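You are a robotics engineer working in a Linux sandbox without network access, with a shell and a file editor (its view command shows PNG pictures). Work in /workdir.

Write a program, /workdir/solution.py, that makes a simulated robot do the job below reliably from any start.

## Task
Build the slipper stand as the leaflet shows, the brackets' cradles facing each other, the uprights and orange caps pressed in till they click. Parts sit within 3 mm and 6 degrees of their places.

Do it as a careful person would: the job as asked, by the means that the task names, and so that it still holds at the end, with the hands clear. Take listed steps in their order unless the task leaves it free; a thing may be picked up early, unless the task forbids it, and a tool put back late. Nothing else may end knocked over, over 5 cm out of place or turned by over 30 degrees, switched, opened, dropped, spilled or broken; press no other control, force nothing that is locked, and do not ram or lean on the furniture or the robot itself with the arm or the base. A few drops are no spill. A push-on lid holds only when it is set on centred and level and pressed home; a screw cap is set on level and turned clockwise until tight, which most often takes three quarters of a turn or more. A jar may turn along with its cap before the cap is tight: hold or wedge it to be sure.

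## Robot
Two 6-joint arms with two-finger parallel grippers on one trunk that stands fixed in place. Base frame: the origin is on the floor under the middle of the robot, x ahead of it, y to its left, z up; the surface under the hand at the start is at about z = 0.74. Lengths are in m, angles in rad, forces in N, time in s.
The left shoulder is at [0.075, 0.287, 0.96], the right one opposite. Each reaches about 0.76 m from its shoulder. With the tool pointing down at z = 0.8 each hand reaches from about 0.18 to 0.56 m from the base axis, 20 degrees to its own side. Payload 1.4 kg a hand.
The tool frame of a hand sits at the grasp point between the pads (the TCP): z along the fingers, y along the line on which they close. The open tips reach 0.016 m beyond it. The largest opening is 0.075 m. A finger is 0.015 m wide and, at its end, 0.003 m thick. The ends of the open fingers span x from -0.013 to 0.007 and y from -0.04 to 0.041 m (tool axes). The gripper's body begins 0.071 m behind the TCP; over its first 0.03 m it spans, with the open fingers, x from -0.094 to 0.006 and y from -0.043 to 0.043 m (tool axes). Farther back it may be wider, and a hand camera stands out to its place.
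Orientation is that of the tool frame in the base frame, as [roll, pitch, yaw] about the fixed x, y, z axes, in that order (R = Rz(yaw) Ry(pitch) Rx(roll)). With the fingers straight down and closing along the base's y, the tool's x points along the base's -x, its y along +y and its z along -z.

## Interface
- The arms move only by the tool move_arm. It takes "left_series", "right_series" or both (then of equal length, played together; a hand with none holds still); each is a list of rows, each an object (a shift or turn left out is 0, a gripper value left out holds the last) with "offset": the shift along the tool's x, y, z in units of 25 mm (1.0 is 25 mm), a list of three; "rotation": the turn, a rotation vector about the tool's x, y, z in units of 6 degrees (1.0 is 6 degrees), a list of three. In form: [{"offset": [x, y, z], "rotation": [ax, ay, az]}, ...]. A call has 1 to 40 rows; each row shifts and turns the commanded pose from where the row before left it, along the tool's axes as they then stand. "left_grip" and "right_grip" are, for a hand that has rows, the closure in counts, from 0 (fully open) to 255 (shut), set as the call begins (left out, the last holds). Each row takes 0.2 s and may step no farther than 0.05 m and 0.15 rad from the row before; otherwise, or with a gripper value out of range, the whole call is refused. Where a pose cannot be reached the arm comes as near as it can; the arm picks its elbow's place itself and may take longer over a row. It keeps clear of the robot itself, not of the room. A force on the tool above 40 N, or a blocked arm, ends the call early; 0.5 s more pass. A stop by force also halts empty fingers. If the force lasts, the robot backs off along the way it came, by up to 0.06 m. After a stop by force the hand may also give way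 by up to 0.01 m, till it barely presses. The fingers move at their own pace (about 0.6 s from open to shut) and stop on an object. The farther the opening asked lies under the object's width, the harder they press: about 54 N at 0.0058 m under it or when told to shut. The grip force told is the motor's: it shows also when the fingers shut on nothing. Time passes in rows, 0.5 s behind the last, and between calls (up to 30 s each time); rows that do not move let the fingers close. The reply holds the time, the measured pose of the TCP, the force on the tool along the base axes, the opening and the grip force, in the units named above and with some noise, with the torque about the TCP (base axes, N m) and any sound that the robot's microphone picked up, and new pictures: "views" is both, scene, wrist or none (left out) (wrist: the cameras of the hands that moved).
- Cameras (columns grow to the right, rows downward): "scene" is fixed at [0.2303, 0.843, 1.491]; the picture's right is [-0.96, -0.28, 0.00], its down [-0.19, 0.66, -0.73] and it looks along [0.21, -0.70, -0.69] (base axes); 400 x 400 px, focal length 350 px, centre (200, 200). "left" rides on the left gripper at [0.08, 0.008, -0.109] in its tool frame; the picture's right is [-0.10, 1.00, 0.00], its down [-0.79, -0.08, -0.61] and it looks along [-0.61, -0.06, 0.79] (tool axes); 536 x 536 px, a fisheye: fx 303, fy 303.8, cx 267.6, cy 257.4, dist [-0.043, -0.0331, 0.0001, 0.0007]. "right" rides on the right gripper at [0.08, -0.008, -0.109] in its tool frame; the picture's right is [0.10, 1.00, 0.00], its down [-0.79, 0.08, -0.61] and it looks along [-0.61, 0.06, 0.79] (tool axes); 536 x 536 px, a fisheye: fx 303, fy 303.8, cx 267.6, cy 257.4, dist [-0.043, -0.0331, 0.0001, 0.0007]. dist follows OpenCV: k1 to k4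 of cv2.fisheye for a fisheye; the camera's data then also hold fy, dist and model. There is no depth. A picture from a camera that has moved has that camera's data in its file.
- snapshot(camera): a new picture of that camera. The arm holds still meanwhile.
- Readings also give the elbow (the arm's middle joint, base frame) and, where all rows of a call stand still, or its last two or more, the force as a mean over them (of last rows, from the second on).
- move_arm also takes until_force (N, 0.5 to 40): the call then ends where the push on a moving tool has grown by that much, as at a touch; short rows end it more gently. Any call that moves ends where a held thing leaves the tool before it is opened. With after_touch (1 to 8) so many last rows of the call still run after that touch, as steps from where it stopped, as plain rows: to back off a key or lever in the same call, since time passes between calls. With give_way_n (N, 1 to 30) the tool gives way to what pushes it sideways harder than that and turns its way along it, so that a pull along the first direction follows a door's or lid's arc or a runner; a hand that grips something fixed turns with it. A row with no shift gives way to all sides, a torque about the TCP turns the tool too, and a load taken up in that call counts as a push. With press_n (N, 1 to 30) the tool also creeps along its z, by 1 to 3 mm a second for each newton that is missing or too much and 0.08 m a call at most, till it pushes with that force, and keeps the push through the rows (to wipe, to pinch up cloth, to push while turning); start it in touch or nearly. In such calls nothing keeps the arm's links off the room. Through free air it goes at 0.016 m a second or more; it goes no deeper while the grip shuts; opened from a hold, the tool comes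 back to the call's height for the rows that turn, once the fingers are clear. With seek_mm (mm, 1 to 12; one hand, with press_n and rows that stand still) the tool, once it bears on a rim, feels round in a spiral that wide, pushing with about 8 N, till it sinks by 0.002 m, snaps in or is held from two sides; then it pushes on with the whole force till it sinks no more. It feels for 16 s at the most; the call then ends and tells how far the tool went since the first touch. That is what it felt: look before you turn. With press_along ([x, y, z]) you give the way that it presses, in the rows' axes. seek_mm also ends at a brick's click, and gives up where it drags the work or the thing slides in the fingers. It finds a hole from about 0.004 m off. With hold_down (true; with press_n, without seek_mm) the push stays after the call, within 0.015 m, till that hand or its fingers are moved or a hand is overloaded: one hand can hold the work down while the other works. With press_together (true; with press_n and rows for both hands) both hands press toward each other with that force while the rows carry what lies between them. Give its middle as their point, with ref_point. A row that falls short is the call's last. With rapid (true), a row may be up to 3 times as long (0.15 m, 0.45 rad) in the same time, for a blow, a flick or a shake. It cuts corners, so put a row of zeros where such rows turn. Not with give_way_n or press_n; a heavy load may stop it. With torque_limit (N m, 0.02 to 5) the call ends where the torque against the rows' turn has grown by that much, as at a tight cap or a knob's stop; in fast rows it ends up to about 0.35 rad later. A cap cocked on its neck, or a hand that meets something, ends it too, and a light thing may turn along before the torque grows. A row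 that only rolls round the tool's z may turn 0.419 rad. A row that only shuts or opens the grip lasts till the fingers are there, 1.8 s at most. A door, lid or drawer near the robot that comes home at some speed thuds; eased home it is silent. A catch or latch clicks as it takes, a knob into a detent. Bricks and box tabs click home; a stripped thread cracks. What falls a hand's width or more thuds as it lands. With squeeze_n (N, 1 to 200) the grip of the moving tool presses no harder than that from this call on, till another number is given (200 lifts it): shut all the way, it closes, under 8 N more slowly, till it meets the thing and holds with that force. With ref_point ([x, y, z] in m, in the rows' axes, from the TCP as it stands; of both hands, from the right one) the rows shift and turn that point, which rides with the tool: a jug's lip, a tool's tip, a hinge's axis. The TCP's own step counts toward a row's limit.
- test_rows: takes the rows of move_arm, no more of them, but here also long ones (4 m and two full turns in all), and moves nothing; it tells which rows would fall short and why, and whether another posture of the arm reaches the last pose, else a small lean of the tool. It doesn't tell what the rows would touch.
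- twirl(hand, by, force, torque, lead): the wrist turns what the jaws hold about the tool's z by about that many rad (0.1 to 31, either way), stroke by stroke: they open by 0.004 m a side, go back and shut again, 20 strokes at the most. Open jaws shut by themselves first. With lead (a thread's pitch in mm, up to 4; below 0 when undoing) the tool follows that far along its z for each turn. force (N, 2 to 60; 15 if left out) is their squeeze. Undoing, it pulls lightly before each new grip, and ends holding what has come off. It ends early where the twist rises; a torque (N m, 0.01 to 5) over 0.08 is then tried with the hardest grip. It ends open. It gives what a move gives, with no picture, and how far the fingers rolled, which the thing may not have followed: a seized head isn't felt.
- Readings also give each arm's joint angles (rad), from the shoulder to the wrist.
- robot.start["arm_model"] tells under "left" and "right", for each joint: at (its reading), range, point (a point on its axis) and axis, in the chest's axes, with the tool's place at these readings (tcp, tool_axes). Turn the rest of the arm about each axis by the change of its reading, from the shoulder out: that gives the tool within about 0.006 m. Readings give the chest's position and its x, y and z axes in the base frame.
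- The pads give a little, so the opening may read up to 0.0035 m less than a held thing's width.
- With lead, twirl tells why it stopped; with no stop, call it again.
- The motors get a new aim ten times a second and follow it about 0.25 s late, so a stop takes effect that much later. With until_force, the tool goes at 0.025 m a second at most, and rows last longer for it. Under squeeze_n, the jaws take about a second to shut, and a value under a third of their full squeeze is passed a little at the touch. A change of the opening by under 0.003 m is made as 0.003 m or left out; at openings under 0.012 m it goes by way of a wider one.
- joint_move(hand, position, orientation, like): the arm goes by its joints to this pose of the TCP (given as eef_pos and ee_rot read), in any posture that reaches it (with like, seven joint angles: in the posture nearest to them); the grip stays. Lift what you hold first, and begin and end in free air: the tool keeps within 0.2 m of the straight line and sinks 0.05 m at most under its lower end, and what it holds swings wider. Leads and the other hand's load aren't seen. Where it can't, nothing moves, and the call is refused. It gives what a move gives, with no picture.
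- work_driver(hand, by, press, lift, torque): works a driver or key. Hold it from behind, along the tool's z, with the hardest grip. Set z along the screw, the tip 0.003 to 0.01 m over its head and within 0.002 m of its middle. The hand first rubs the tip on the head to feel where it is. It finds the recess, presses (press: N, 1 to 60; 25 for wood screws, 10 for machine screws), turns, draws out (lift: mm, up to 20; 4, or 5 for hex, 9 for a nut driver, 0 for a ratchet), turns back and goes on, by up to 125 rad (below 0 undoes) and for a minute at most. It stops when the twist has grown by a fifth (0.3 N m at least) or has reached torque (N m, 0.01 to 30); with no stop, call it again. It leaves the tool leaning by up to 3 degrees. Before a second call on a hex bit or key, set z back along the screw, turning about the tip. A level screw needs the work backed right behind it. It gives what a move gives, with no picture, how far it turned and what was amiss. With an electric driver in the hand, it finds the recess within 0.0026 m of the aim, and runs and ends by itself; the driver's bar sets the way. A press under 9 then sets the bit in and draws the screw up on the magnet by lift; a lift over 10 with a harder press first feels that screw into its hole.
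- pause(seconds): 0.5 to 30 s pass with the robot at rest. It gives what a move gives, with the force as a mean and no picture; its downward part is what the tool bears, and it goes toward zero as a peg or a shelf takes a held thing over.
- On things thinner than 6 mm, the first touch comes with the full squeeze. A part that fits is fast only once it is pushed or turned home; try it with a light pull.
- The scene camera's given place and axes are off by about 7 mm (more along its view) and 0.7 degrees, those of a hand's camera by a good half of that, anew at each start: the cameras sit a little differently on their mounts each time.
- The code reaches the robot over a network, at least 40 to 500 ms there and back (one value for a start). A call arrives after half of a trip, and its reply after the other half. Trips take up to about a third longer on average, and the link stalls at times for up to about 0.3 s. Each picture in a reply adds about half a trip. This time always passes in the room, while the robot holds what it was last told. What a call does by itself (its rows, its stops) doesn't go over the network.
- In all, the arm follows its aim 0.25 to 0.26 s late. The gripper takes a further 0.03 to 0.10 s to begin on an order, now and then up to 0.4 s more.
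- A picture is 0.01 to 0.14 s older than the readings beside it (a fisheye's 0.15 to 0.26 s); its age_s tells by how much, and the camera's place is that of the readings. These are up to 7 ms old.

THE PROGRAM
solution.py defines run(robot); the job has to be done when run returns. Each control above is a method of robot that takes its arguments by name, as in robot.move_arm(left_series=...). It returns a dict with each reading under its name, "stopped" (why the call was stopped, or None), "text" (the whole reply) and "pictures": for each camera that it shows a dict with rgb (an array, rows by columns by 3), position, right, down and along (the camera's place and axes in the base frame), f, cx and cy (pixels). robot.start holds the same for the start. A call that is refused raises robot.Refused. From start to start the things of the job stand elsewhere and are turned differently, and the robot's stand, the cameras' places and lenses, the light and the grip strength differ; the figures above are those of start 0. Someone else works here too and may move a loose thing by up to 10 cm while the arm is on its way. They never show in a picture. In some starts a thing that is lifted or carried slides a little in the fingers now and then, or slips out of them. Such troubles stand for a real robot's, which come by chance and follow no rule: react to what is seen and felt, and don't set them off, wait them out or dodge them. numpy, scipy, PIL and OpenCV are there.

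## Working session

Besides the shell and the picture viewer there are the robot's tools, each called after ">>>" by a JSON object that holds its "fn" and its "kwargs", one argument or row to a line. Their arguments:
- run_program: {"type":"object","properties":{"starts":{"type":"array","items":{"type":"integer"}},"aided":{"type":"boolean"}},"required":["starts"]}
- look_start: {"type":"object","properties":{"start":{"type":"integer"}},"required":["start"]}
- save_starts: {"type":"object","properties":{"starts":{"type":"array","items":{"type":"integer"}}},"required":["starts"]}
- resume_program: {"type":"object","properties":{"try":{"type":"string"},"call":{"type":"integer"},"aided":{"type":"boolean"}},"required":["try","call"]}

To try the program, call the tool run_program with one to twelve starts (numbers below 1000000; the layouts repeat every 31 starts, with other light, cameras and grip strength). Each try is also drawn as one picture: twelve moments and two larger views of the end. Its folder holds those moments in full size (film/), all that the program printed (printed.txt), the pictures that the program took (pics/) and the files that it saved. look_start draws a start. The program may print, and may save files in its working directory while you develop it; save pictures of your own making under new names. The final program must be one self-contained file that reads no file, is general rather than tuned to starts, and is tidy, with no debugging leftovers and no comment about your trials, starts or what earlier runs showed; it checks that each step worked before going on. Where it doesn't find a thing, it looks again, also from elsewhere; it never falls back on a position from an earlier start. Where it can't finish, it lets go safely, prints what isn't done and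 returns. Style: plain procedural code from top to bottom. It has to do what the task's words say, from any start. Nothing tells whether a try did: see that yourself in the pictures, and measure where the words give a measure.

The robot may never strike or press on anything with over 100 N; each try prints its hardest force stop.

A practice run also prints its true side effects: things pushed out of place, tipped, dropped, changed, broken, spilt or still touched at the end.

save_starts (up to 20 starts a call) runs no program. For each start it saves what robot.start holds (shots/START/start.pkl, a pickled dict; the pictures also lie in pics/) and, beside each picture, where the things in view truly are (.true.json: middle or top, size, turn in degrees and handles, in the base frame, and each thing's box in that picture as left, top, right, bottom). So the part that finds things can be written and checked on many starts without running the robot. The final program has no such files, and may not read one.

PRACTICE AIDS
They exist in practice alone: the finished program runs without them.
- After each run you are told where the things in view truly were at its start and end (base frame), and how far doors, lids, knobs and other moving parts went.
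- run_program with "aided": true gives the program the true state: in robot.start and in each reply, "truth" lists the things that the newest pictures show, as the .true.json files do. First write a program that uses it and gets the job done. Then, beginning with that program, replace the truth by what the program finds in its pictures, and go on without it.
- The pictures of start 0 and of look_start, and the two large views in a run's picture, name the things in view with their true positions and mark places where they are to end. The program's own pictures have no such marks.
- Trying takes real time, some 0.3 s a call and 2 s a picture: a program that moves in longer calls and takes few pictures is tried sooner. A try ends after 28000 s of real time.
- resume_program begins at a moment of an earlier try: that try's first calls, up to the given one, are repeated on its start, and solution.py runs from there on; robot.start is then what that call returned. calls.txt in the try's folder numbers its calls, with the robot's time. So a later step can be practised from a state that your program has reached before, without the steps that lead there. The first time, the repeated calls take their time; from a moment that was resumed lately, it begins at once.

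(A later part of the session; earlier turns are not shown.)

```bash
cd /workdir && wc -l src/*.py dev/*.py && cat src/1_base.py src/2_shapes.py
```

```text
    61 src/1_base.py
   113 src/2_shapes.py
   197 src/3_sight.py
   227 src/4_arm.py
   154 src/5_look.py
   289 src/6_plan.py
   174 src/7_search.py
   189 src/8_handle.py
     5 dev/_state.py
    67 dev/ba.py
    87 dev/ba2.py
    55 dev/dbg.py
    14 dev/e1.py
    10 dev/e2.py
    46 dev/e3.py
    42 dev/explore_lib.py
    67 dev/fit.py
    36 dev/kin.py
    66 dev/log.py
    42 dev/model.py
    19 dev/mont.py
    43 dev/rv.py
     9 dev/st.py
    18 dev/t1.py
    31 dev/t2.py
    19 dev/t3.py
    27 dev/t4.py
    29 dev/t5.py
    23 dev/t5b.py
    14 dev/t6.py
    11 dev/t7.py
    24 dev/t8.py
    19 dev/t9.py
     9 dev/u1.py
     9 dev/u2.py
    17 dev/u3.py
    12 dev/u4.py
    19 dev/u5.py
    22 dev/util.py
   108 dev/vis.py
     8 dev/w1.py
    21 dev/w2.py
    20 dev/w3.py
    10 dev/w4.py
     9 dev/w5.py
    24 dev/w6.py
    17 dev/w7.py
    12 dev/w8.py
    21 dev/world.py
   107 dev/x1.py
   122 dev/x2.py
    22 dev/x3.py
     9 dev/y1.py
    11 dev/zoom.py
  2836 total
"""Builds the slipper stand in the leaflet's order: uprights, brackets, rods, caps.

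Places are given in the frame of the work board: the origin is the middle of its top, x points away
from the robot and z up. Poses are 4 x 4 matrices. Each hand fits the outlines of the known shapes to
its pictures, which tells it where it truly is and where the parts are.
"""
import cv2
import numpy as np
from numpy.linalg import inv, norm
from scipy.linalg import block_diag
from scipy.spatial import ConvexHull
from scipy.spatial.transform import Rotation

DEG = np.pi / 180
X, Y, Z = np.eye(3)
ARMS = {}
PARTS = []
RANDOM = np.random.default_rng(0)


# ---------------------------------------------------------------- poses

def pose(place=(0, 0, 0), turn=(0, 0, 0)):
    """Poses from places and rotation vectors."""
    place, turn = np.broadcast_arrays(np.asarray(place, float), np.asarray(turn, float))
    T = np.zeros(place.shape[:-1] + (4, 4))
    T[..., :3, :3] = Rotation.from_rotvec(turn.reshape(-1, 3).copy()).as_matrix().reshape(place.shape + (3,))
    T[..., :3, 3] = place
    T[..., 3, 3] = 1
    return T


def spin(axis, angle):
    return pose(turn=np.multiply.outer(angle, axis))


def twist(six):
    return pose(six[..., :3], six[..., 3:])


def untwist(T):
    turn = Rotation.from_matrix(T[..., :3, :3].reshape(-1, 3, 3)).as_rotvec()
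    return np.concatenate([T[..., :3, 3], turn.reshape(T.shape[:-2] + (3,))], -1)


def carry(T, points):
    return np.asarray(points) @ np.swapaxes(T[..., :3, :3], -1, -2) + T[..., None, :3, 3]


def unit(v):
    return v / (norm(v, axis=-1, keepdims=True) + 1e-12)


def first(row):
    return row[0]


def grid(*ranges):
    return np.stack(np.meshgrid(*ranges, indexing='ij'), -1).reshape(-1, len(ranges))


# ---------------------------------------------------------------- shapes

UNKNOWN, DARK, WOOD, TABLE, METAL, ORANGE, PEG, HAND, CLOTH, HOLE = range(10)
BLACK = (DARK, HAND, CLOTH)
STAND_X, HALF_DEPTH, HALF_WIDTH = 0.03, 0.095, 0.15
SOCKET_TOP, CLOTH_TOP, TABLE_TOP = 0.0465, 0.0363, -0.012
CRADLES = np.array([0.063, 0.021, -0.021, -0.063])
HOLDERS = grid([0.035, 0.115], [-0.345, -0.405])
CUPS = grid([-0.125], [-0.225, -0.285, -0.345, -0.405])
FORKS = 0.221 + 0.055 * np.arange(4)


def solid(corners, stuff, outlined=True):
    """A convex body: its corners, its face planes and its edges with the two faces that meet there."""
    corners = np.asarray(corners, float)
    hull = ConvexHull(corners)
    planes, face = np.unique(np.round(hull.equations, 6) + 0.0, axis=0, return_inverse=True)
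    face = face.ravel()
    edges = [(tri[k - 1], tri[k - 2], face[i], face[beside[k]])
             for i, (tri, beside) in enumerate(zip(hull.simplices, hull.neighbors))
             for k in range(3) if face[i] < face[beside[k]]]
    middle = (corners.min(0) + corners.max(0)) / 2
    return dict(corners=corners, planes=planes, edges=np.array(edges), middle=middle,
                radius=norm(corners - middle, axis=1).max(), stuff=stuff, outlined=outlined)


def box(xs, ys, zs, stuff, outlined=True):
    return solid(grid(xs, ys, zs), stuff, outlined)


def lathe(profile, stuff, at=np.eye(4), sides=16):
    """A body of revolution about z, from (radius, z) pairs."""
    angle = np.arange(sides) * 2 * np.pi / sides
    ring = np.c_[np.cos(angle), np.sin(angle), 0 * angle] * (1 + (np.pi / sides) ** 2 / 6)
    return solid(carry(at, np.vstack([r * ring + z * Z for r, z in profile])), stuff)


def cylinder(radius, z0, z1, stuff, at=np.eye(4)):
    return lathe([(radius, z0), (radius, z1)], stuff, at)


def hollow(radius, bore, z0, z1, stuff, x, y):
    """An upright sleeve with the mouth of its bore on top."""
    at = pose((x, y, 0))
    return [cylinder(radius, z0, z1, stuff, at), cylinder(bore, z1 - 0.002, z1 + 0.00002, HOLE, at)]


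def board_shape():
    """The table, and the board with the parts' holders."""
    shape = [box((-0.1695, 0.1695), (-0.44, 0.44), (TABLE_TOP, 0), WOOD),
             box((-0.21, 0.25), (-0.58, 0.54), (-0.04, TABLE_TOP), TABLE, False)]
    for x, y in HOLDERS:
        shape += hollow(0.0116, 0.0062, 0, 0.0195, PEG, x, y)
    for x, y in CUPS:
        shape += hollow(0.0086, 0.0057, 0, 0.011, PEG, x, y)
    return shape + [box((x - 0.004, x + 0.004), (y + d - 0.002, y + d + 0.002), (0, 0.018), PEG, False)
                    for x, y, d in grid((-0.1, 0.1), FORKS, (-0.0085, 0.0085))]


def bottom_shape():
    """The origin lies in the middle, on the board."""
    shape = [box((-HALF_DEPTH, HALF_DEPTH), (-0.12, 0.12), (0.034, CLOTH_TOP), CLOTH)]
    for side in (-1, 1):
        along, y = pose((side * HALF_DEPTH, 0, 0.0325), X * np.pi / 2), side * HALF_WIDTH
        shape += [cylinder(0.0059, -0.139, 0.139, METAL, along), cylinder(0.007, -0.12, 0.12, CLOTH, along),
                  box((-0.085, 0.085), (y - 0.0076, y + 0.0076), (0.022, 0.039), DARK)]
        for end in (-1, 1):
            shape += hollow(0.0117, 0.0071, 0, SOCKET_TOP, DARK, end * HALF_DEPTH, y)
    return shape


def bracket_shape():
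    """Long along x, the cradles open toward -y, the origin in the middle of the underside."""
    shape = [box((-0.085, 0.085), (0.0045, 0.0088), (0.004, 0.031), DARK),
             box((-0.084, 0.084), (-0.0126, 0.0088), (0.004, 0.0157), DARK)]
    shape += [box((x + side * 0.0067, x + side * 0.0104), (-0.0128, 0.0088), (0.0157, 0.031), DARK)
              for x, side in grid(CRADLES, (-1, 1))]
    for end in (-1, 1):
        shape += hollow(0.0117, 0.007, 0, 0.0405, DARK, end * HALF_DEPTH, 0)
    return shape


# A finger's cross-sections: z, x from and to, inner and outer face.
FINGER = np.array([(0.0143, -0.0057, 0.0065, 0, 0.0027), (-0.012, -0.0285, 0.0064, 0.0007, 0.0075),
                   (-0.0507, -0.059, 0.0072, 0.0029, 0.0227), (-0.064, -0.067, 0.0072, 0.0029, 0.0229)])


def finger_shape(side):
    rings = [[(x1, side * inner, z), (x1, side * outer, z), (x0, side * inner, z), (x0, side * min(outer, 0.006), z)]
             for z, x0, x1, inner, outer in FINGER]
    return [solid(rings[0] + rings[1], HAND), solid(rings[1] + rings[2] + rings[3], HAND)]


BOARD = board_shape()
FINGERS = {side: finger_shape(side) for side in (-1, 1)}
PALM = [box((-0.094, 0.012), (-0.062, 0.062), (-0.3, -0.06), HAND, False)]
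SHAPES = {'bottom': bottom_shape(),
          'tube': [cylinder(0.0065, -0.052, 0.075, METAL), cylinder(0.0056, -0.075, -0.051, METAL)],
          'rod': [cylinder(0.0054, -0.153, 0.153, METAL)],
          'bracket': bracket_shape(),
          'cap': [lathe([(0.0117, -0.0047), (0.0117, 0.0057), (0.008, 0.008)], ORANGE, sides=20),
                  cylinder(0.005, -0.0155, -0.004, ORANGE)]}
# The point of a part that goes into its seat first, how deep it goes, and the ways in which the part can rest.
TIPS = {'tube': -0.075 * Z, 'bracket': 0 * Z, 'rod': -0.153 * Z, 'cap': -0.0155 * Z}
HALF_LENGTHS = {'tube': 0.075, 'bracket': 0.107, 'rod': 0.153, 'cap': 0.008}
DEPTHS = {'tube': 0.024, 'bracket': 0.022, 'rod': 0.0153, 'cap': 0.0108}
BRACKET_Z = SOCKET_TOP - DEPTHS['tube'] + 0.15 - DEPTHS['bracket']
RESTS = {kind: [pose(height * Z, axis * angle * DEG) for height, angle in rests] for kind, axis, rests in (
    ('tube', Y, [(0.0065, 90), (0.075, 0)]), ('rod', Y, [(0.006, 90)]),
    ('bracket', X, [(0, 0), (0.0117, -90), (0.0126, 90), (0.0405, 180)]),
    ('cap', Y, [(0.0155, 0), (0.0117, 90), (0.008, 180), (0.0126, 55)]))}
```

```bash
cd /workdir && cat src/3_sight.py src/4_arm.py
```

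```text
# ---------------------------------------------------------------- sight

def new_view(picture):
    axes = np.c_[picture['right'], picture['down'], picture['along']]
    return dict(rgb=picture['rgb'].astype(np.float32), dist=picture.get('dist'),
                focal=np.array([picture['f'], picture.get('fy', picture['f'])]),
                centre=np.array([picture['cx'], picture['cy']]), hand=[],
                camera=pose(picture['position'], Rotation.from_matrix(axes).as_rotvec()))


def bulge(view, angle):
    return 1 + np.polyval(np.r_[view['dist'][::-1], 0], np.minimum(angle, 1.25) ** 2)


def project(view, points):
    """Pixels of points in the camera's frame."""
    if view['dist'] is None:
        return view['centre'] + view['focal'] * points[..., :2] / np.maximum(points[..., 2:], 1e-3)
    off = norm(points[..., :2], axis=-1, keepdims=True) + 1e-12
    angle = np.arctan2(off, points[..., 2:])
    return view['centre'] + view['focal'] * points[..., :2] * angle * bulge(view, angle) / off


def rays(view, pixels):
    flat = (pixels - view['centre']) / view['focal']
    angle = seen = norm(flat, axis=-1, keepdims=True)
    for _ in range(6):
        angle = seen / bulge(view, angle)
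    return np.concatenate([np.sin(angle) * unit(flat), np.cos(angle)], -1)


def in_picture(view, pixels, margin=5):
    inside = ((pixels > margin) & (pixels < np.array(view['rgb'].shape[1::-1]) - 1 - margin)).all(-1)
    return inside & (norm(pixels - view['centre'], axis=-1) < 0.955 * view['focal'][0] - margin)


def sample(image, pixels):
    flat = pixels.reshape(-1, 2).astype(np.float32)
    padded = np.vstack([flat, np.zeros((4096 - len(flat) % 4096, 2), np.float32)]).reshape(-1, 4096, 2)
    values = cv2.remap(image, padded, None, cv2.INTER_LINEAR, borderMode=cv2.BORDER_REPLICATE)
    return values.reshape((-1,) + image.shape[2:])[:len(flat)].reshape(pixels.shape[:-1] + image.shape[2:])


def cast(bodies, eye, ways):
    """How far rays from the eye get, and the stuff and the number of the body that they meet."""
    depth, stuff, which = np.full(len(ways), 9.0), np.zeros(len(ways), int), np.full(len(ways), -1)
    for k, (shape, T) in enumerate(bodies):
        origin, local = (eye - T[:3, 3]) @ T[:3, :3], ways @ T[:3, :3]
        for s in shape:
            to = s['middle'] - origin
            gap = to @ to - s['radius'] ** 2
            near = np.flatnonzero(local @ to > (np.sqrt(gap) if gap > 0 else -9))
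            height = s['planes'][:, :3] @ origin + s['planes'][:, 3]
            front = height > 0
            if len(near) and front.any():
                closing = -local[near] @ s['planes'][:, :3].T
                enter = (height[front] / np.maximum(closing[:, front], 1e-9)).max(1)
                leave = (height[~front] / np.minimum(closing[:, ~front], -1e-9)).min(1, initial=9)
                hit = (enter < leave) & (enter < depth[near])
                depth[near[hit]], stuff[near[hit]], which[near[hit]] = enter[hit], s['stuff'], k
    return depth, stuff, which


def outline(shape, T, eye, spacing):
    """Rows of place, outward direction and stuff, spaced by an angle along the outlines as the eye sees them."""
    origin, rows = (eye - T[:3, 3]) @ T[:3, :3], [np.zeros((0, 7))]
    for s in shape:
        front = s['planes'][:, :3] @ origin + s['planes'][:, 3] > 0
        edges = s['edges'][front[s['edges'][:, 2]] != front[s['edges'][:, 3]]]
        if not s['outlined'] or not len(edges):
            continue
        a, b = s['corners'][edges[:, 0]] - origin, s['corners'][edges[:, 1]] - origin
        span = np.r_[0, np.cumsum(norm(unit(a) - unit(b), axis=1))]
        along = np.interp(np.arange(spacing / 2, span[-1], spacing), span, np.arange(len(span)))
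        e, share = along.astype(int), along[:, None] % 1
        share = share * norm(a[e], axis=1)[:, None] / (
            share * norm(a[e], axis=1)[:, None] + (1 - share) * norm(b[e], axis=1)[:, None])
        out = unit(np.cross(a, b))
        out *= np.sign(out @ (origin - s['middle']))[:, None]
        rows.append(np.c_[carry(T, origin + a[e] + share * (b - a)[e]), out[e] @ T[:3, :3].T,
                          np.full(len(e), s['stuff'])])
    return np.vstack(rows)


def expected_edges(view, bodies, use):
    """The visible outline points of the bodies numbered in use at which the stuff changes."""
    eye, to_camera = view['camera'][:3, 3], inv(view['camera'])
    rows = [outline(*bodies[k], eye, 4 / view['focal'][0]) for k in use]
    rows = np.c_[np.vstack(rows), np.repeat(use, [len(r) for r in rows])]
    rows = rows[in_picture(view, project(view, carry(to_camera, rows[:, :3])))]
    way = unit(rows[:, :3] - eye)
    probes = [unit(way + step / view['focal'][0] * rows[:, 3:6]) for step in (0.5, 3, -0.5, -2)]
    depth, stuff, which = (a.reshape(4, -1) for a in cast(bodies, eye, np.vstack(probes)))
    far = norm(rows[:, :3] - eye, axis=1)
    keep = ((depth[0] > far - 0.003) & (depth[2] > far - 0.012) & (which[2] == rows[:, 7]) & (stuff[2] == rows[:, 6])
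            & (stuff[0] == stuff[1]) & (stuff[2] == stuff[3]) & (stuff[0] != stuff[2])
            & ~(np.isin(stuff[0], BLACK + (HOLE,)) & np.isin(stuff[2], BLACK)))
    points, out, way = rows[keep, :3], rows[keep, 3:6], way[keep]
    pixels = project(view, carry(to_camera, points))
    along, across = (project(view, carry(to_camera, points + 1e-5 * d)) - pixels for d in (np.cross(way, out), out))
    normal = unit(along[:, ::-1] * (1, -1))
    gain = (across * normal).sum(1)[:, None] / 1e-5
    return dict(points=points, pixels=pixels, normal=normal * np.sign(gain), slope=out * np.abs(gain),
                body=which[2, keep], inner=stuff[2, keep], outer=stuff[0, keep])


def tones(rgb):
    """Log brightness, warmth (wood) and redness (the caps)."""
    total = rgb.sum(-1) + 40
    return np.log(total), (rgb[..., 0] - rgb[..., 2]) / total, (rgb[..., 0] - rgb[..., 1]) / total


def find_edges(view, edges, reach):
    """For each expected point the outward offset in pixels of an edge of the right kind, its weight, and
    how much brighter its outside is."""
    steps = np.arange(-reach - 3, reach + 3.01, 0.5)
    lines = edges['pixels'][:, None] + steps[:, None] * edges['normal'][:, None]
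    beside = edges['normal'][:, None, ::-1] * (1, -1)
    colour = sum(sample(view['rgb'], lines + k * beside) for k in (-1, 0, 1)) / 3
    rise = norm(colour[:, 4:] + colour[:, 3:-1] - colour[:, 1:-3] - colour[:, :-4], axis=2)[:, 3:-3] / 3
    inside, outside, steps = tones(colour[:, :-10]), tones(colour[:, 10:]), steps[5:-5]
    light, warm, red = (b - a for a, b in zip(inside, outside))
    sides = edges['inner'][:, None], edges['outer'][:, None]
    orange, hole, dark, wood = ([np.isin(s, kinds) for s in sides] for kinds in (ORANGE, HOLE, BLACK, (WOOD, PEG)))
    kind = np.select(orange + hole + dark + [wood[0] & wood[1]] + wood,
                     [-red / 0.08, red / 0.08, light / 0.4, -light / 0.4, light / 0.6, -light / 0.6,
                      1.5 * np.abs(light), -warm / 0.06, warm / 0.06], np.abs(light) / 0.4)
    weight = np.clip(kind, 0, 1) * np.minimum(1, rise / (0.01 * np.exp(np.maximum(inside[0], outside[0])) + 2))
    peak = np.zeros(rise.shape, bool)
    peak[:, 1:-1] = (rise[:, 1:-1] >= rise[:, :-2]) & (rise[:, 1:-1] > rise[:, 2:])
    strongest = (rise * (weight > 0.3)).max(1, keepdims=True) + 1e-6
    score = weight * peak * np.sqrt(np.minimum(rise / strongest, 1)) * np.exp(-0.5 * (steps / reach) ** 2)
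    row, k = np.arange(len(score)), np.clip(score.argmax(1), 1, len(steps) - 2)
    curve = np.minimum(rise[row, k - 1] - 2 * rise[row, k] + rise[row, k + 1], -1e-6)
    offset = steps[k] + 0.25 * np.clip((rise[row, k - 1] - rise[row, k + 1]) / curve, -1, 1)
    return offset, weight[row, k] * (score[row, k] > 0.25), np.tanh(light[row, k])


def shifted(pivot, six):
    return pivot @ twist(six) @ inv(pivot)


def fit(views, bodies, use, groups, reaches):
    """Moves groups of bodies till the outlines of the bodies in use lie on the pictures' edges.

    A group is its members' numbers, a pivot and the covariance of a twist about that; later groups ride on
    earlier ones. Returns the twists, the first one's new covariance, and for each body how many outline
    points were expected and how many were found."""
    shift = np.zeros(6 * len(groups) + 1)
    prior = block_diag(*[inv(doubt) for _, _, doubt in groups], 4)
    for reach in reaches:
        moved, twists, rows = list(bodies), shift[:-1].reshape(-1, 6), []
        for (members, pivot, _), six in list(zip(groups, twists))[::-1]:
            moved = [(s, shifted(pivot, six) @ T if k in members else T) for k, (s, T) in enumerate(moved)]
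        for view in views:
            edges = expected_edges(view, moved + view['hand'], use)
            rows.append((edges['points'], edges['slope'], edges['body'], *find_edges(view, edges, reach)))
        points, slopes, body, offset, weight, glare = (np.concatenate(column) for column in zip(*rows))
        columns = []
        for (members, pivot, _), six in zip(groups, twists):
            slope = slopes @ pivot[:3, :3] * np.isin(body, members)[:, None]
            columns += [slope, np.cross(carry(inv(pivot), points) - six[:3], slope)]
        J = np.column_stack(columns + [glare])
        wanted = offset + J[:, :-1] @ shift[:-1]
        for width in reach / np.array([1, 2, 3, 4, 4]):
            w = 0.25 * weight / (1 + ((wanted - J @ shift) / max(width, 0.7)) ** 2) ** 2
            information = J.T @ (w[:, None] * J) + prior
            shift = np.linalg.solve(information, J.T @ (w * wanted))
    found = (np.abs(wanted - J @ shift) < 1) & (weight > 0)
    return (shift[:-1].reshape(-1, 6), inv(information)[:6, :6],
            np.bincount(body, minlength=len(bodies)), np.bincount(body, found, len(bodies)))


def spread(*sigmas):
    """A covariance from three or one sigmas for the place in mm, and three or one for the turn in degrees."""
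    return np.diag(np.r_[np.broadcast_to(sigmas[0], 3) / 1000, np.broadcast_to(sigmas[1], 3) * DEG] ** 2)


def likeness(view, hidden):
    """Pictures of how dark and how wooden each pixel looks, weighted by, and with, a third that is 0 where hidden."""
    light, warm, _ = tones(view['rgb'])
    level = np.exp(light - np.percentile(light[~hidden], 80))
    dark, wood = np.clip((0.55 - level) / 0.25, 0, 1), np.clip(warm / 0.1, 0, 1) * np.clip((level - 0.3) / 0.25, 0, 1)
    return (np.dstack([dark, wood, np.ones_like(dark)]) * ~hidden[..., None]).astype(np.float32)


def agreement(image, pixels, stuff):
    """For each set of pixels, the correlation of a likeness picture with the stuff expected there."""
    values = sample(image, pixels)
    weight = values[..., 2:] * ((pixels > 0) & (pixels < image.shape[0] - 1)).all(-1, keepdims=True)
    total = weight.sum(1, keepdims=True) + 1e-6
    seen = values[..., :2] / np.maximum(values[..., 2:], 1e-3)
    wanted = np.c_[np.isin(stuff, (DARK, CLOTH)), np.isin(stuff, (WOOD, PEG, ORANGE))]
    a, b = (v - (v * weight).sum(1, keepdims=True) / total for v in (seen, wanted))
    return ((a * b * weight).sum(1) / np.sqrt((a * a * weight).sum(1) * (b * b * weight).sum(1) + 25)).mean(1)


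# ---------------------------------------------------------------- arms

JOINTS = [0, 1, 3, 4, 5, 6]
AXES = np.array([Z, Y, Y, Y, X, Z])
FRICTION = np.array([7, 24, 18, 22, 16, 11]) / 1000
STIFFNESS = np.array([80, 80, 80, 18, 10, 10])
BACKLASH = np.array([2, 3, 3, 4, 4, 4]) / 1000
FIRST_DOUBT = np.diag(np.r_[0.018, 0.018, 0.008, 0.01, 0.01, 0.025, 0.015, 0.012, 0.012, 0.045, 0.025, 0.04,
                            0.0025, 0.0025, 0.005, [0.006] * 3, BACKLASH] ** 2)
FULL_OPENING = 0.075


def read_pose(reply, hand):
    return pose(reply[hand + '_eef_pos'], Rotation.from_euler('xyz', reply[hand + '_ee_rot']).as_rotvec())


def new_arm(robot, hand):
    """An arm's state. Its joint angles count from the posture in which it points straight up.

    errors holds how the truth differs from the readings: the base's pose, the joints' zeros, the
    camera's mount and the joints' backlash of the moment."""
    start, model = robot.start, robot.start['arm_model'][hand]
    chest = np.eye(4)
    chest[:3] = np.c_[np.transpose(start['chest axes']), start['chest position']]
    upright = np.array([0, 0, 0, 0, 0, np.pi / 2, 0])
    T, points, signs = chest, [], []
    for j, axis in zip(JOINTS, AXES):
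        point, way = np.array(model['point'][j]), unit(np.array(model['axis'][j]))
        points.append(carry(T, [point])[0])
        signs.append(np.sign(T[:3, :3] @ way @ axis))
        T = T @ pose(point) @ spin(way, upright[j] - model['at'][j]) @ pose(-point)
    points[0][2] = points[1][2]
    points[4] = points[5] = np.array([points[3][0], points[3][1], points[4][2]])
    links = np.diff(np.vstack([[0, 0, 0], *points, carry(T, [model['tcp']])]), axis=0)
    links[1:, 1] = 0
    tool = read_pose(start, hand)
    arm = dict(robot=robot, hand=hand, links=links, board=np.eye(4), command=tool, held=None, parked=False,
               limits=np.sort((np.array(model['range']) - upright[:, None])[JOINTS] * np.c_[signs], axis=1),
               mount=inv(tool) @ new_view(start['pictures'][hand])['camera'], errors=np.zeros(24),
               doubt=FIRST_DOUBT, located=False, lag=np.array([-FRICTION, FRICTION]), sense=np.zeros(6), grip=0,
               mount_checks=0, heard='')
    arm['q'] = arm['aim'] = joints(arm, tool)
    take_reply(arm, start)
    return arm


def frames(arm, q):
    """The frames of the six joints and the tool as the readings have them, in the base frame."""
    out = [np.eye(4)]
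    for j, axis in enumerate(AXES):
        out.append(out[-1] @ pose(arm['links'][j], q[..., j, None] * axis))
    return out[1:] + [out[-1] @ pose(arm['links'][6])]


def joints(arm, T):
    """The inverse of frames."""
    links = arm['links']
    wrist = T[..., :3, 3] - T[..., :3, :3] @ links[6] - links[0]
    swing = np.arctan2(wrist[..., 1], wrist[..., 0])
    R = spin(Z, -swing) @ T
    pitch = np.arctan2(R[..., 0, 2], R[..., 2, 2]) % (2 * np.pi)
    out = norm(wrist[..., :2], axis=-1) - links[1, 0] - links[4, 2] * np.sin(pitch)
    up = wrist[..., 2] - links[4, 2] * np.cos(pitch)
    a, b = norm(links[2]), norm(links[3])
    bend = np.arccos(np.clip((out ** 2 + up ** 2 - a * a - b * b) / (2 * a * b), -1, 1))
    shoulder = np.arctan2(out, up) - np.arctan2(b * np.sin(bend), a + b * np.cos(bend))
    elbow = bend - np.arctan2(links[3, 0], links[3, 2])
    return np.stack([swing, shoulder, elbow, pitch - shoulder - elbow, -np.arcsin(np.clip(R[..., 1, 2], -1, 1)),
                     np.arctan2(R[..., 1, 0], R[..., 1, 1])], -1)


def base_of(arm, errors=None):
    """The base frame's true pose on the board."""
    return twist((arm['errors'] if errors is None else errors)[..., :6]) @ inv(arm['board'])


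def true_frames(arm, q, errors=None):
    errors = arm['errors'] if errors is None else errors
    return [base_of(arm, errors) @ T for T in frames(arm, q + errors[..., 6:12] + errors[..., 18:])]


def tool_of(arm, q=None):
    return true_frames(arm, arm['q'] if q is None else q)[6]


def joints_for(arm, T):
    """The readings at which the tool truly has this pose."""
    return joints(arm, inv(base_of(arm)) @ T) - arm['errors'][6:12] - arm['errors'][18:]


def camera_of(arm, q, errors=None):
    errors = arm['errors'] if errors is None else errors
    return true_frames(arm, q, errors)[6] @ arm['mount'] @ twist(errors[..., 12:18])


def jacobian(arm, q, point):
    F = np.array(true_frames(arm, q)[:6])
    axes = np.einsum('jab,jb->ja', F[:, :3, :3], AXES)
    return np.c_[np.cross(axes, point - F[:, :3, 3]), axes].T


def learn(arm, measure, shift, before, after):
    """Takes a measured twist of a pose that depends on the arm's errors into these errors."""
    now = measure(arm['errors'])
    J = untwist(inv(now) @ measure(arm['errors'] + 1e-5 * np.eye(24))).T / 1e-5
    gain = arm['doubt'] @ J.T @ inv(before)
    for _ in range(3):
        arm['errors'] = arm['errors'] + gain @ untwist(inv(measure(arm['errors'])) @ now @ twist(shift))
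    arm['doubt'] = arm['doubt'] - gain @ (before - after) @ gain.T


def doubt_of(arm, measure, doubt):
    J = untwist(inv(measure(arm['errors'])) @ measure(arm['errors'] + 1e-5 * np.eye(24))).T / 1e-5
    return J @ doubt @ J.T


def heard_in(reply):
    return ' '.join(line for line in reply['text'].splitlines() if 'heard' in line)


def take_reply(arm, reply):
    """Notes the readings. What was known of the backlash fades as the arm moves."""
    hand = arm['hand']
    q = joints(arm, read_pose(reply, hand))
    kept = np.r_[np.ones(18), np.full(6, np.exp(-norm(q - arm['q']) / 0.4))]
    arm.update(q=q, errors=arm['errors'] * kept, width=reply[hand + '_grip_width'], stopped=reply['stopped'],
               doubt=arm['doubt'] * np.outer(kept, kept) + np.diag(np.pad(BACKLASH, (18, 0)) ** 2 * (1 - kept ** 2)),
               force=np.array(reply[hand + '_ft_force']), text=reply['text'], heard=arm['heard'] + heard_in(reply))


def resync(arm):
    """Makes the commanded pose a known one again after a call that ended early."""
    T = frames(arm, arm['q'])[6]
    take_reply(arm, arm['robot'].joint_move(hand=arm['hand'], position=T[:3, 3].tolist(),
                                            orientation=Rotation.from_matrix(T[:3, :3]).as_euler('xyz').tolist()))
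    arm.update(command=T, aim=joints(arm, T))


def send(arm, aims, opening=None, **options):
    """Commands a series of joint angles, one or more rows each, and the fingers' opening."""
    hand, series = arm['hand'], [arm['aim']]
    for aim in aims:
        step = untwist(inv(frames(arm, series[-1])[6]) @ frames(arm, aim)[6])
        count = int(max(norm(step[:3]) / 0.045, norm(step[3:]) / 0.14)) + 1
        series += list(np.linspace(series[-1], aim, count + 1)[1:])
    if opening is not None:
        arm['grip'] = int(round(255 * (1 - np.clip(opening / FULL_OPENING, 0, 1))))
    for k in range(1, len(series), 40):
        poses = frames(arm, np.array(series[k:k + 40]))[6]
        steps = untwist(inv(np.concatenate([[arm['command']], poses[:-1]])) @ poses)
        rows = [{'offset': (s[:3] / 0.025).tolist(), 'rotation': (s[3:] / (6 * DEG)).tolist()} for s in steps]
        take_reply(arm, arm['robot'].move_arm(**{hand + '_series': rows, hand + '_grip': arm['grip']}, **options))
        arm.update(command=poses[-1], aim=series[k + len(poses) - 1], parked=False)
        if arm['stopped'] or 'out of reach' in arm['text']:
            return False
    return True


def lag_of(arm, sense):
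    """How far the command has to lead joints that move in this sense (-1 to 1)."""
    return arm['lag'].mean(0) + sense * (arm['lag'][1] - arm['lag'][0]) / 2


def follow(arm, path, opening=None):
    """Moves through joint angles, leading each joint by its friction, which it learns on the way."""
    aims, last, run = [], arm['q'], np.zeros(6)
    for q in path:
        arm['sense'] = np.clip(arm['sense'] + (q - last) / 0.003, -1, 1)
        run = np.where(run * (q - last) < 0, 0, run) + q - last
        aims.append(q + lag_of(arm, arm['sense']))
        last = q
    if not send(arm, aims + aims[-1:], opening):
        resync(arm)
        return False
    lag = arm['aim'] - arm['q']
    for j in np.flatnonzero((np.abs(run) > 0.02) & (np.abs(lag) < 2 * FRICTION + 0.01)):
        arm['lag'][int(run[j] > 0), j] += 0.5 * (lag[j] - arm['lag'][int(run[j] > 0), j])
    return True


def eased(corners, counts):
    """Rows along a broken line in joint space that start and end gently; counts are the legs' lengths in rows."""
    marks = np.r_[0, np.cumsum(counts) + 1e-6 * np.arange(1, len(counts) + 1)]
    t = np.linspace(0, 1, int(np.ceil(1.3 * marks[-1])) + 2)[1:]
    t = (t - 0.6 * np.sin(2 * np.pi * t) / (2 * np.pi)) * marks[-1]
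    return np.array([np.interp(t, marks, column) for column in np.transpose(corners)]).T


def glide(arm, goal, pace=0.012, opening=None):
    """Moves the tool in a straight line, by about pace a row."""
    now = tool_of(arm)
    step = untwist(inv(now) @ goal)
    count = max(norm(step[:3]) / pace, norm(step[3:]) / (4 * pace))
    return follow(arm, joints_for(arm, now @ twist(eased([np.zeros(6), step], [count]))), opening)


def miss_of(arm, goal, point):
    """How far a point on the tool is from where it would be with the tool at the goal, and the turn that is missing."""
    now = tool_of(arm)
    return np.r_[(carry(goal, [point]) - carry(now, [point]))[0], untwist(goal @ inv(now))[3:]]


def nudge(arm, miss, point, slack):
    """One small correction. Joints that would have to turn back by very little are left alone."""
    J = jacobian(arm, arm['q'], carry(tool_of(arm), [point])[0]) / slack[:, None]
    effort = np.array([60., 60, 60, 40, 40, 40])
    for _ in range(2):
        step = np.linalg.solve(J.T @ J + np.diag(effort ** 2), J.T @ (miss / slack))
        effort[(step * arm['sense'] < 0) & (np.abs(step) < 0.3 * FRICTION)] *= 6
    step[np.abs(step) < 0.0007] = 0
    sense, lag = np.sign(step), arm['aim'] - arm['q']
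    lead = np.where(sense * lag > 0.75 * sense * lag_of(arm, sense), lag, 0.85 * lag_of(arm, sense))
    arm['sense'] = np.where(sense == 0, arm['sense'], sense)
    return send(arm, [np.where(sense == 0, arm['aim'], arm['q'] + step + lead)])


def settle(arm, goal, point, slack, tries=6):
    """Corrects the tool's pose by the readings till it is within the slack (place of the point, turn)."""
    for _ in range(tries):
        miss = miss_of(arm, goal, point)
        if (np.abs(miss) < slack).all():
            return True
        if not nudge(arm, miss, point, slack):
            resync(arm)
    return (np.abs(miss_of(arm, goal, point)) < 2 * slack).all()
```

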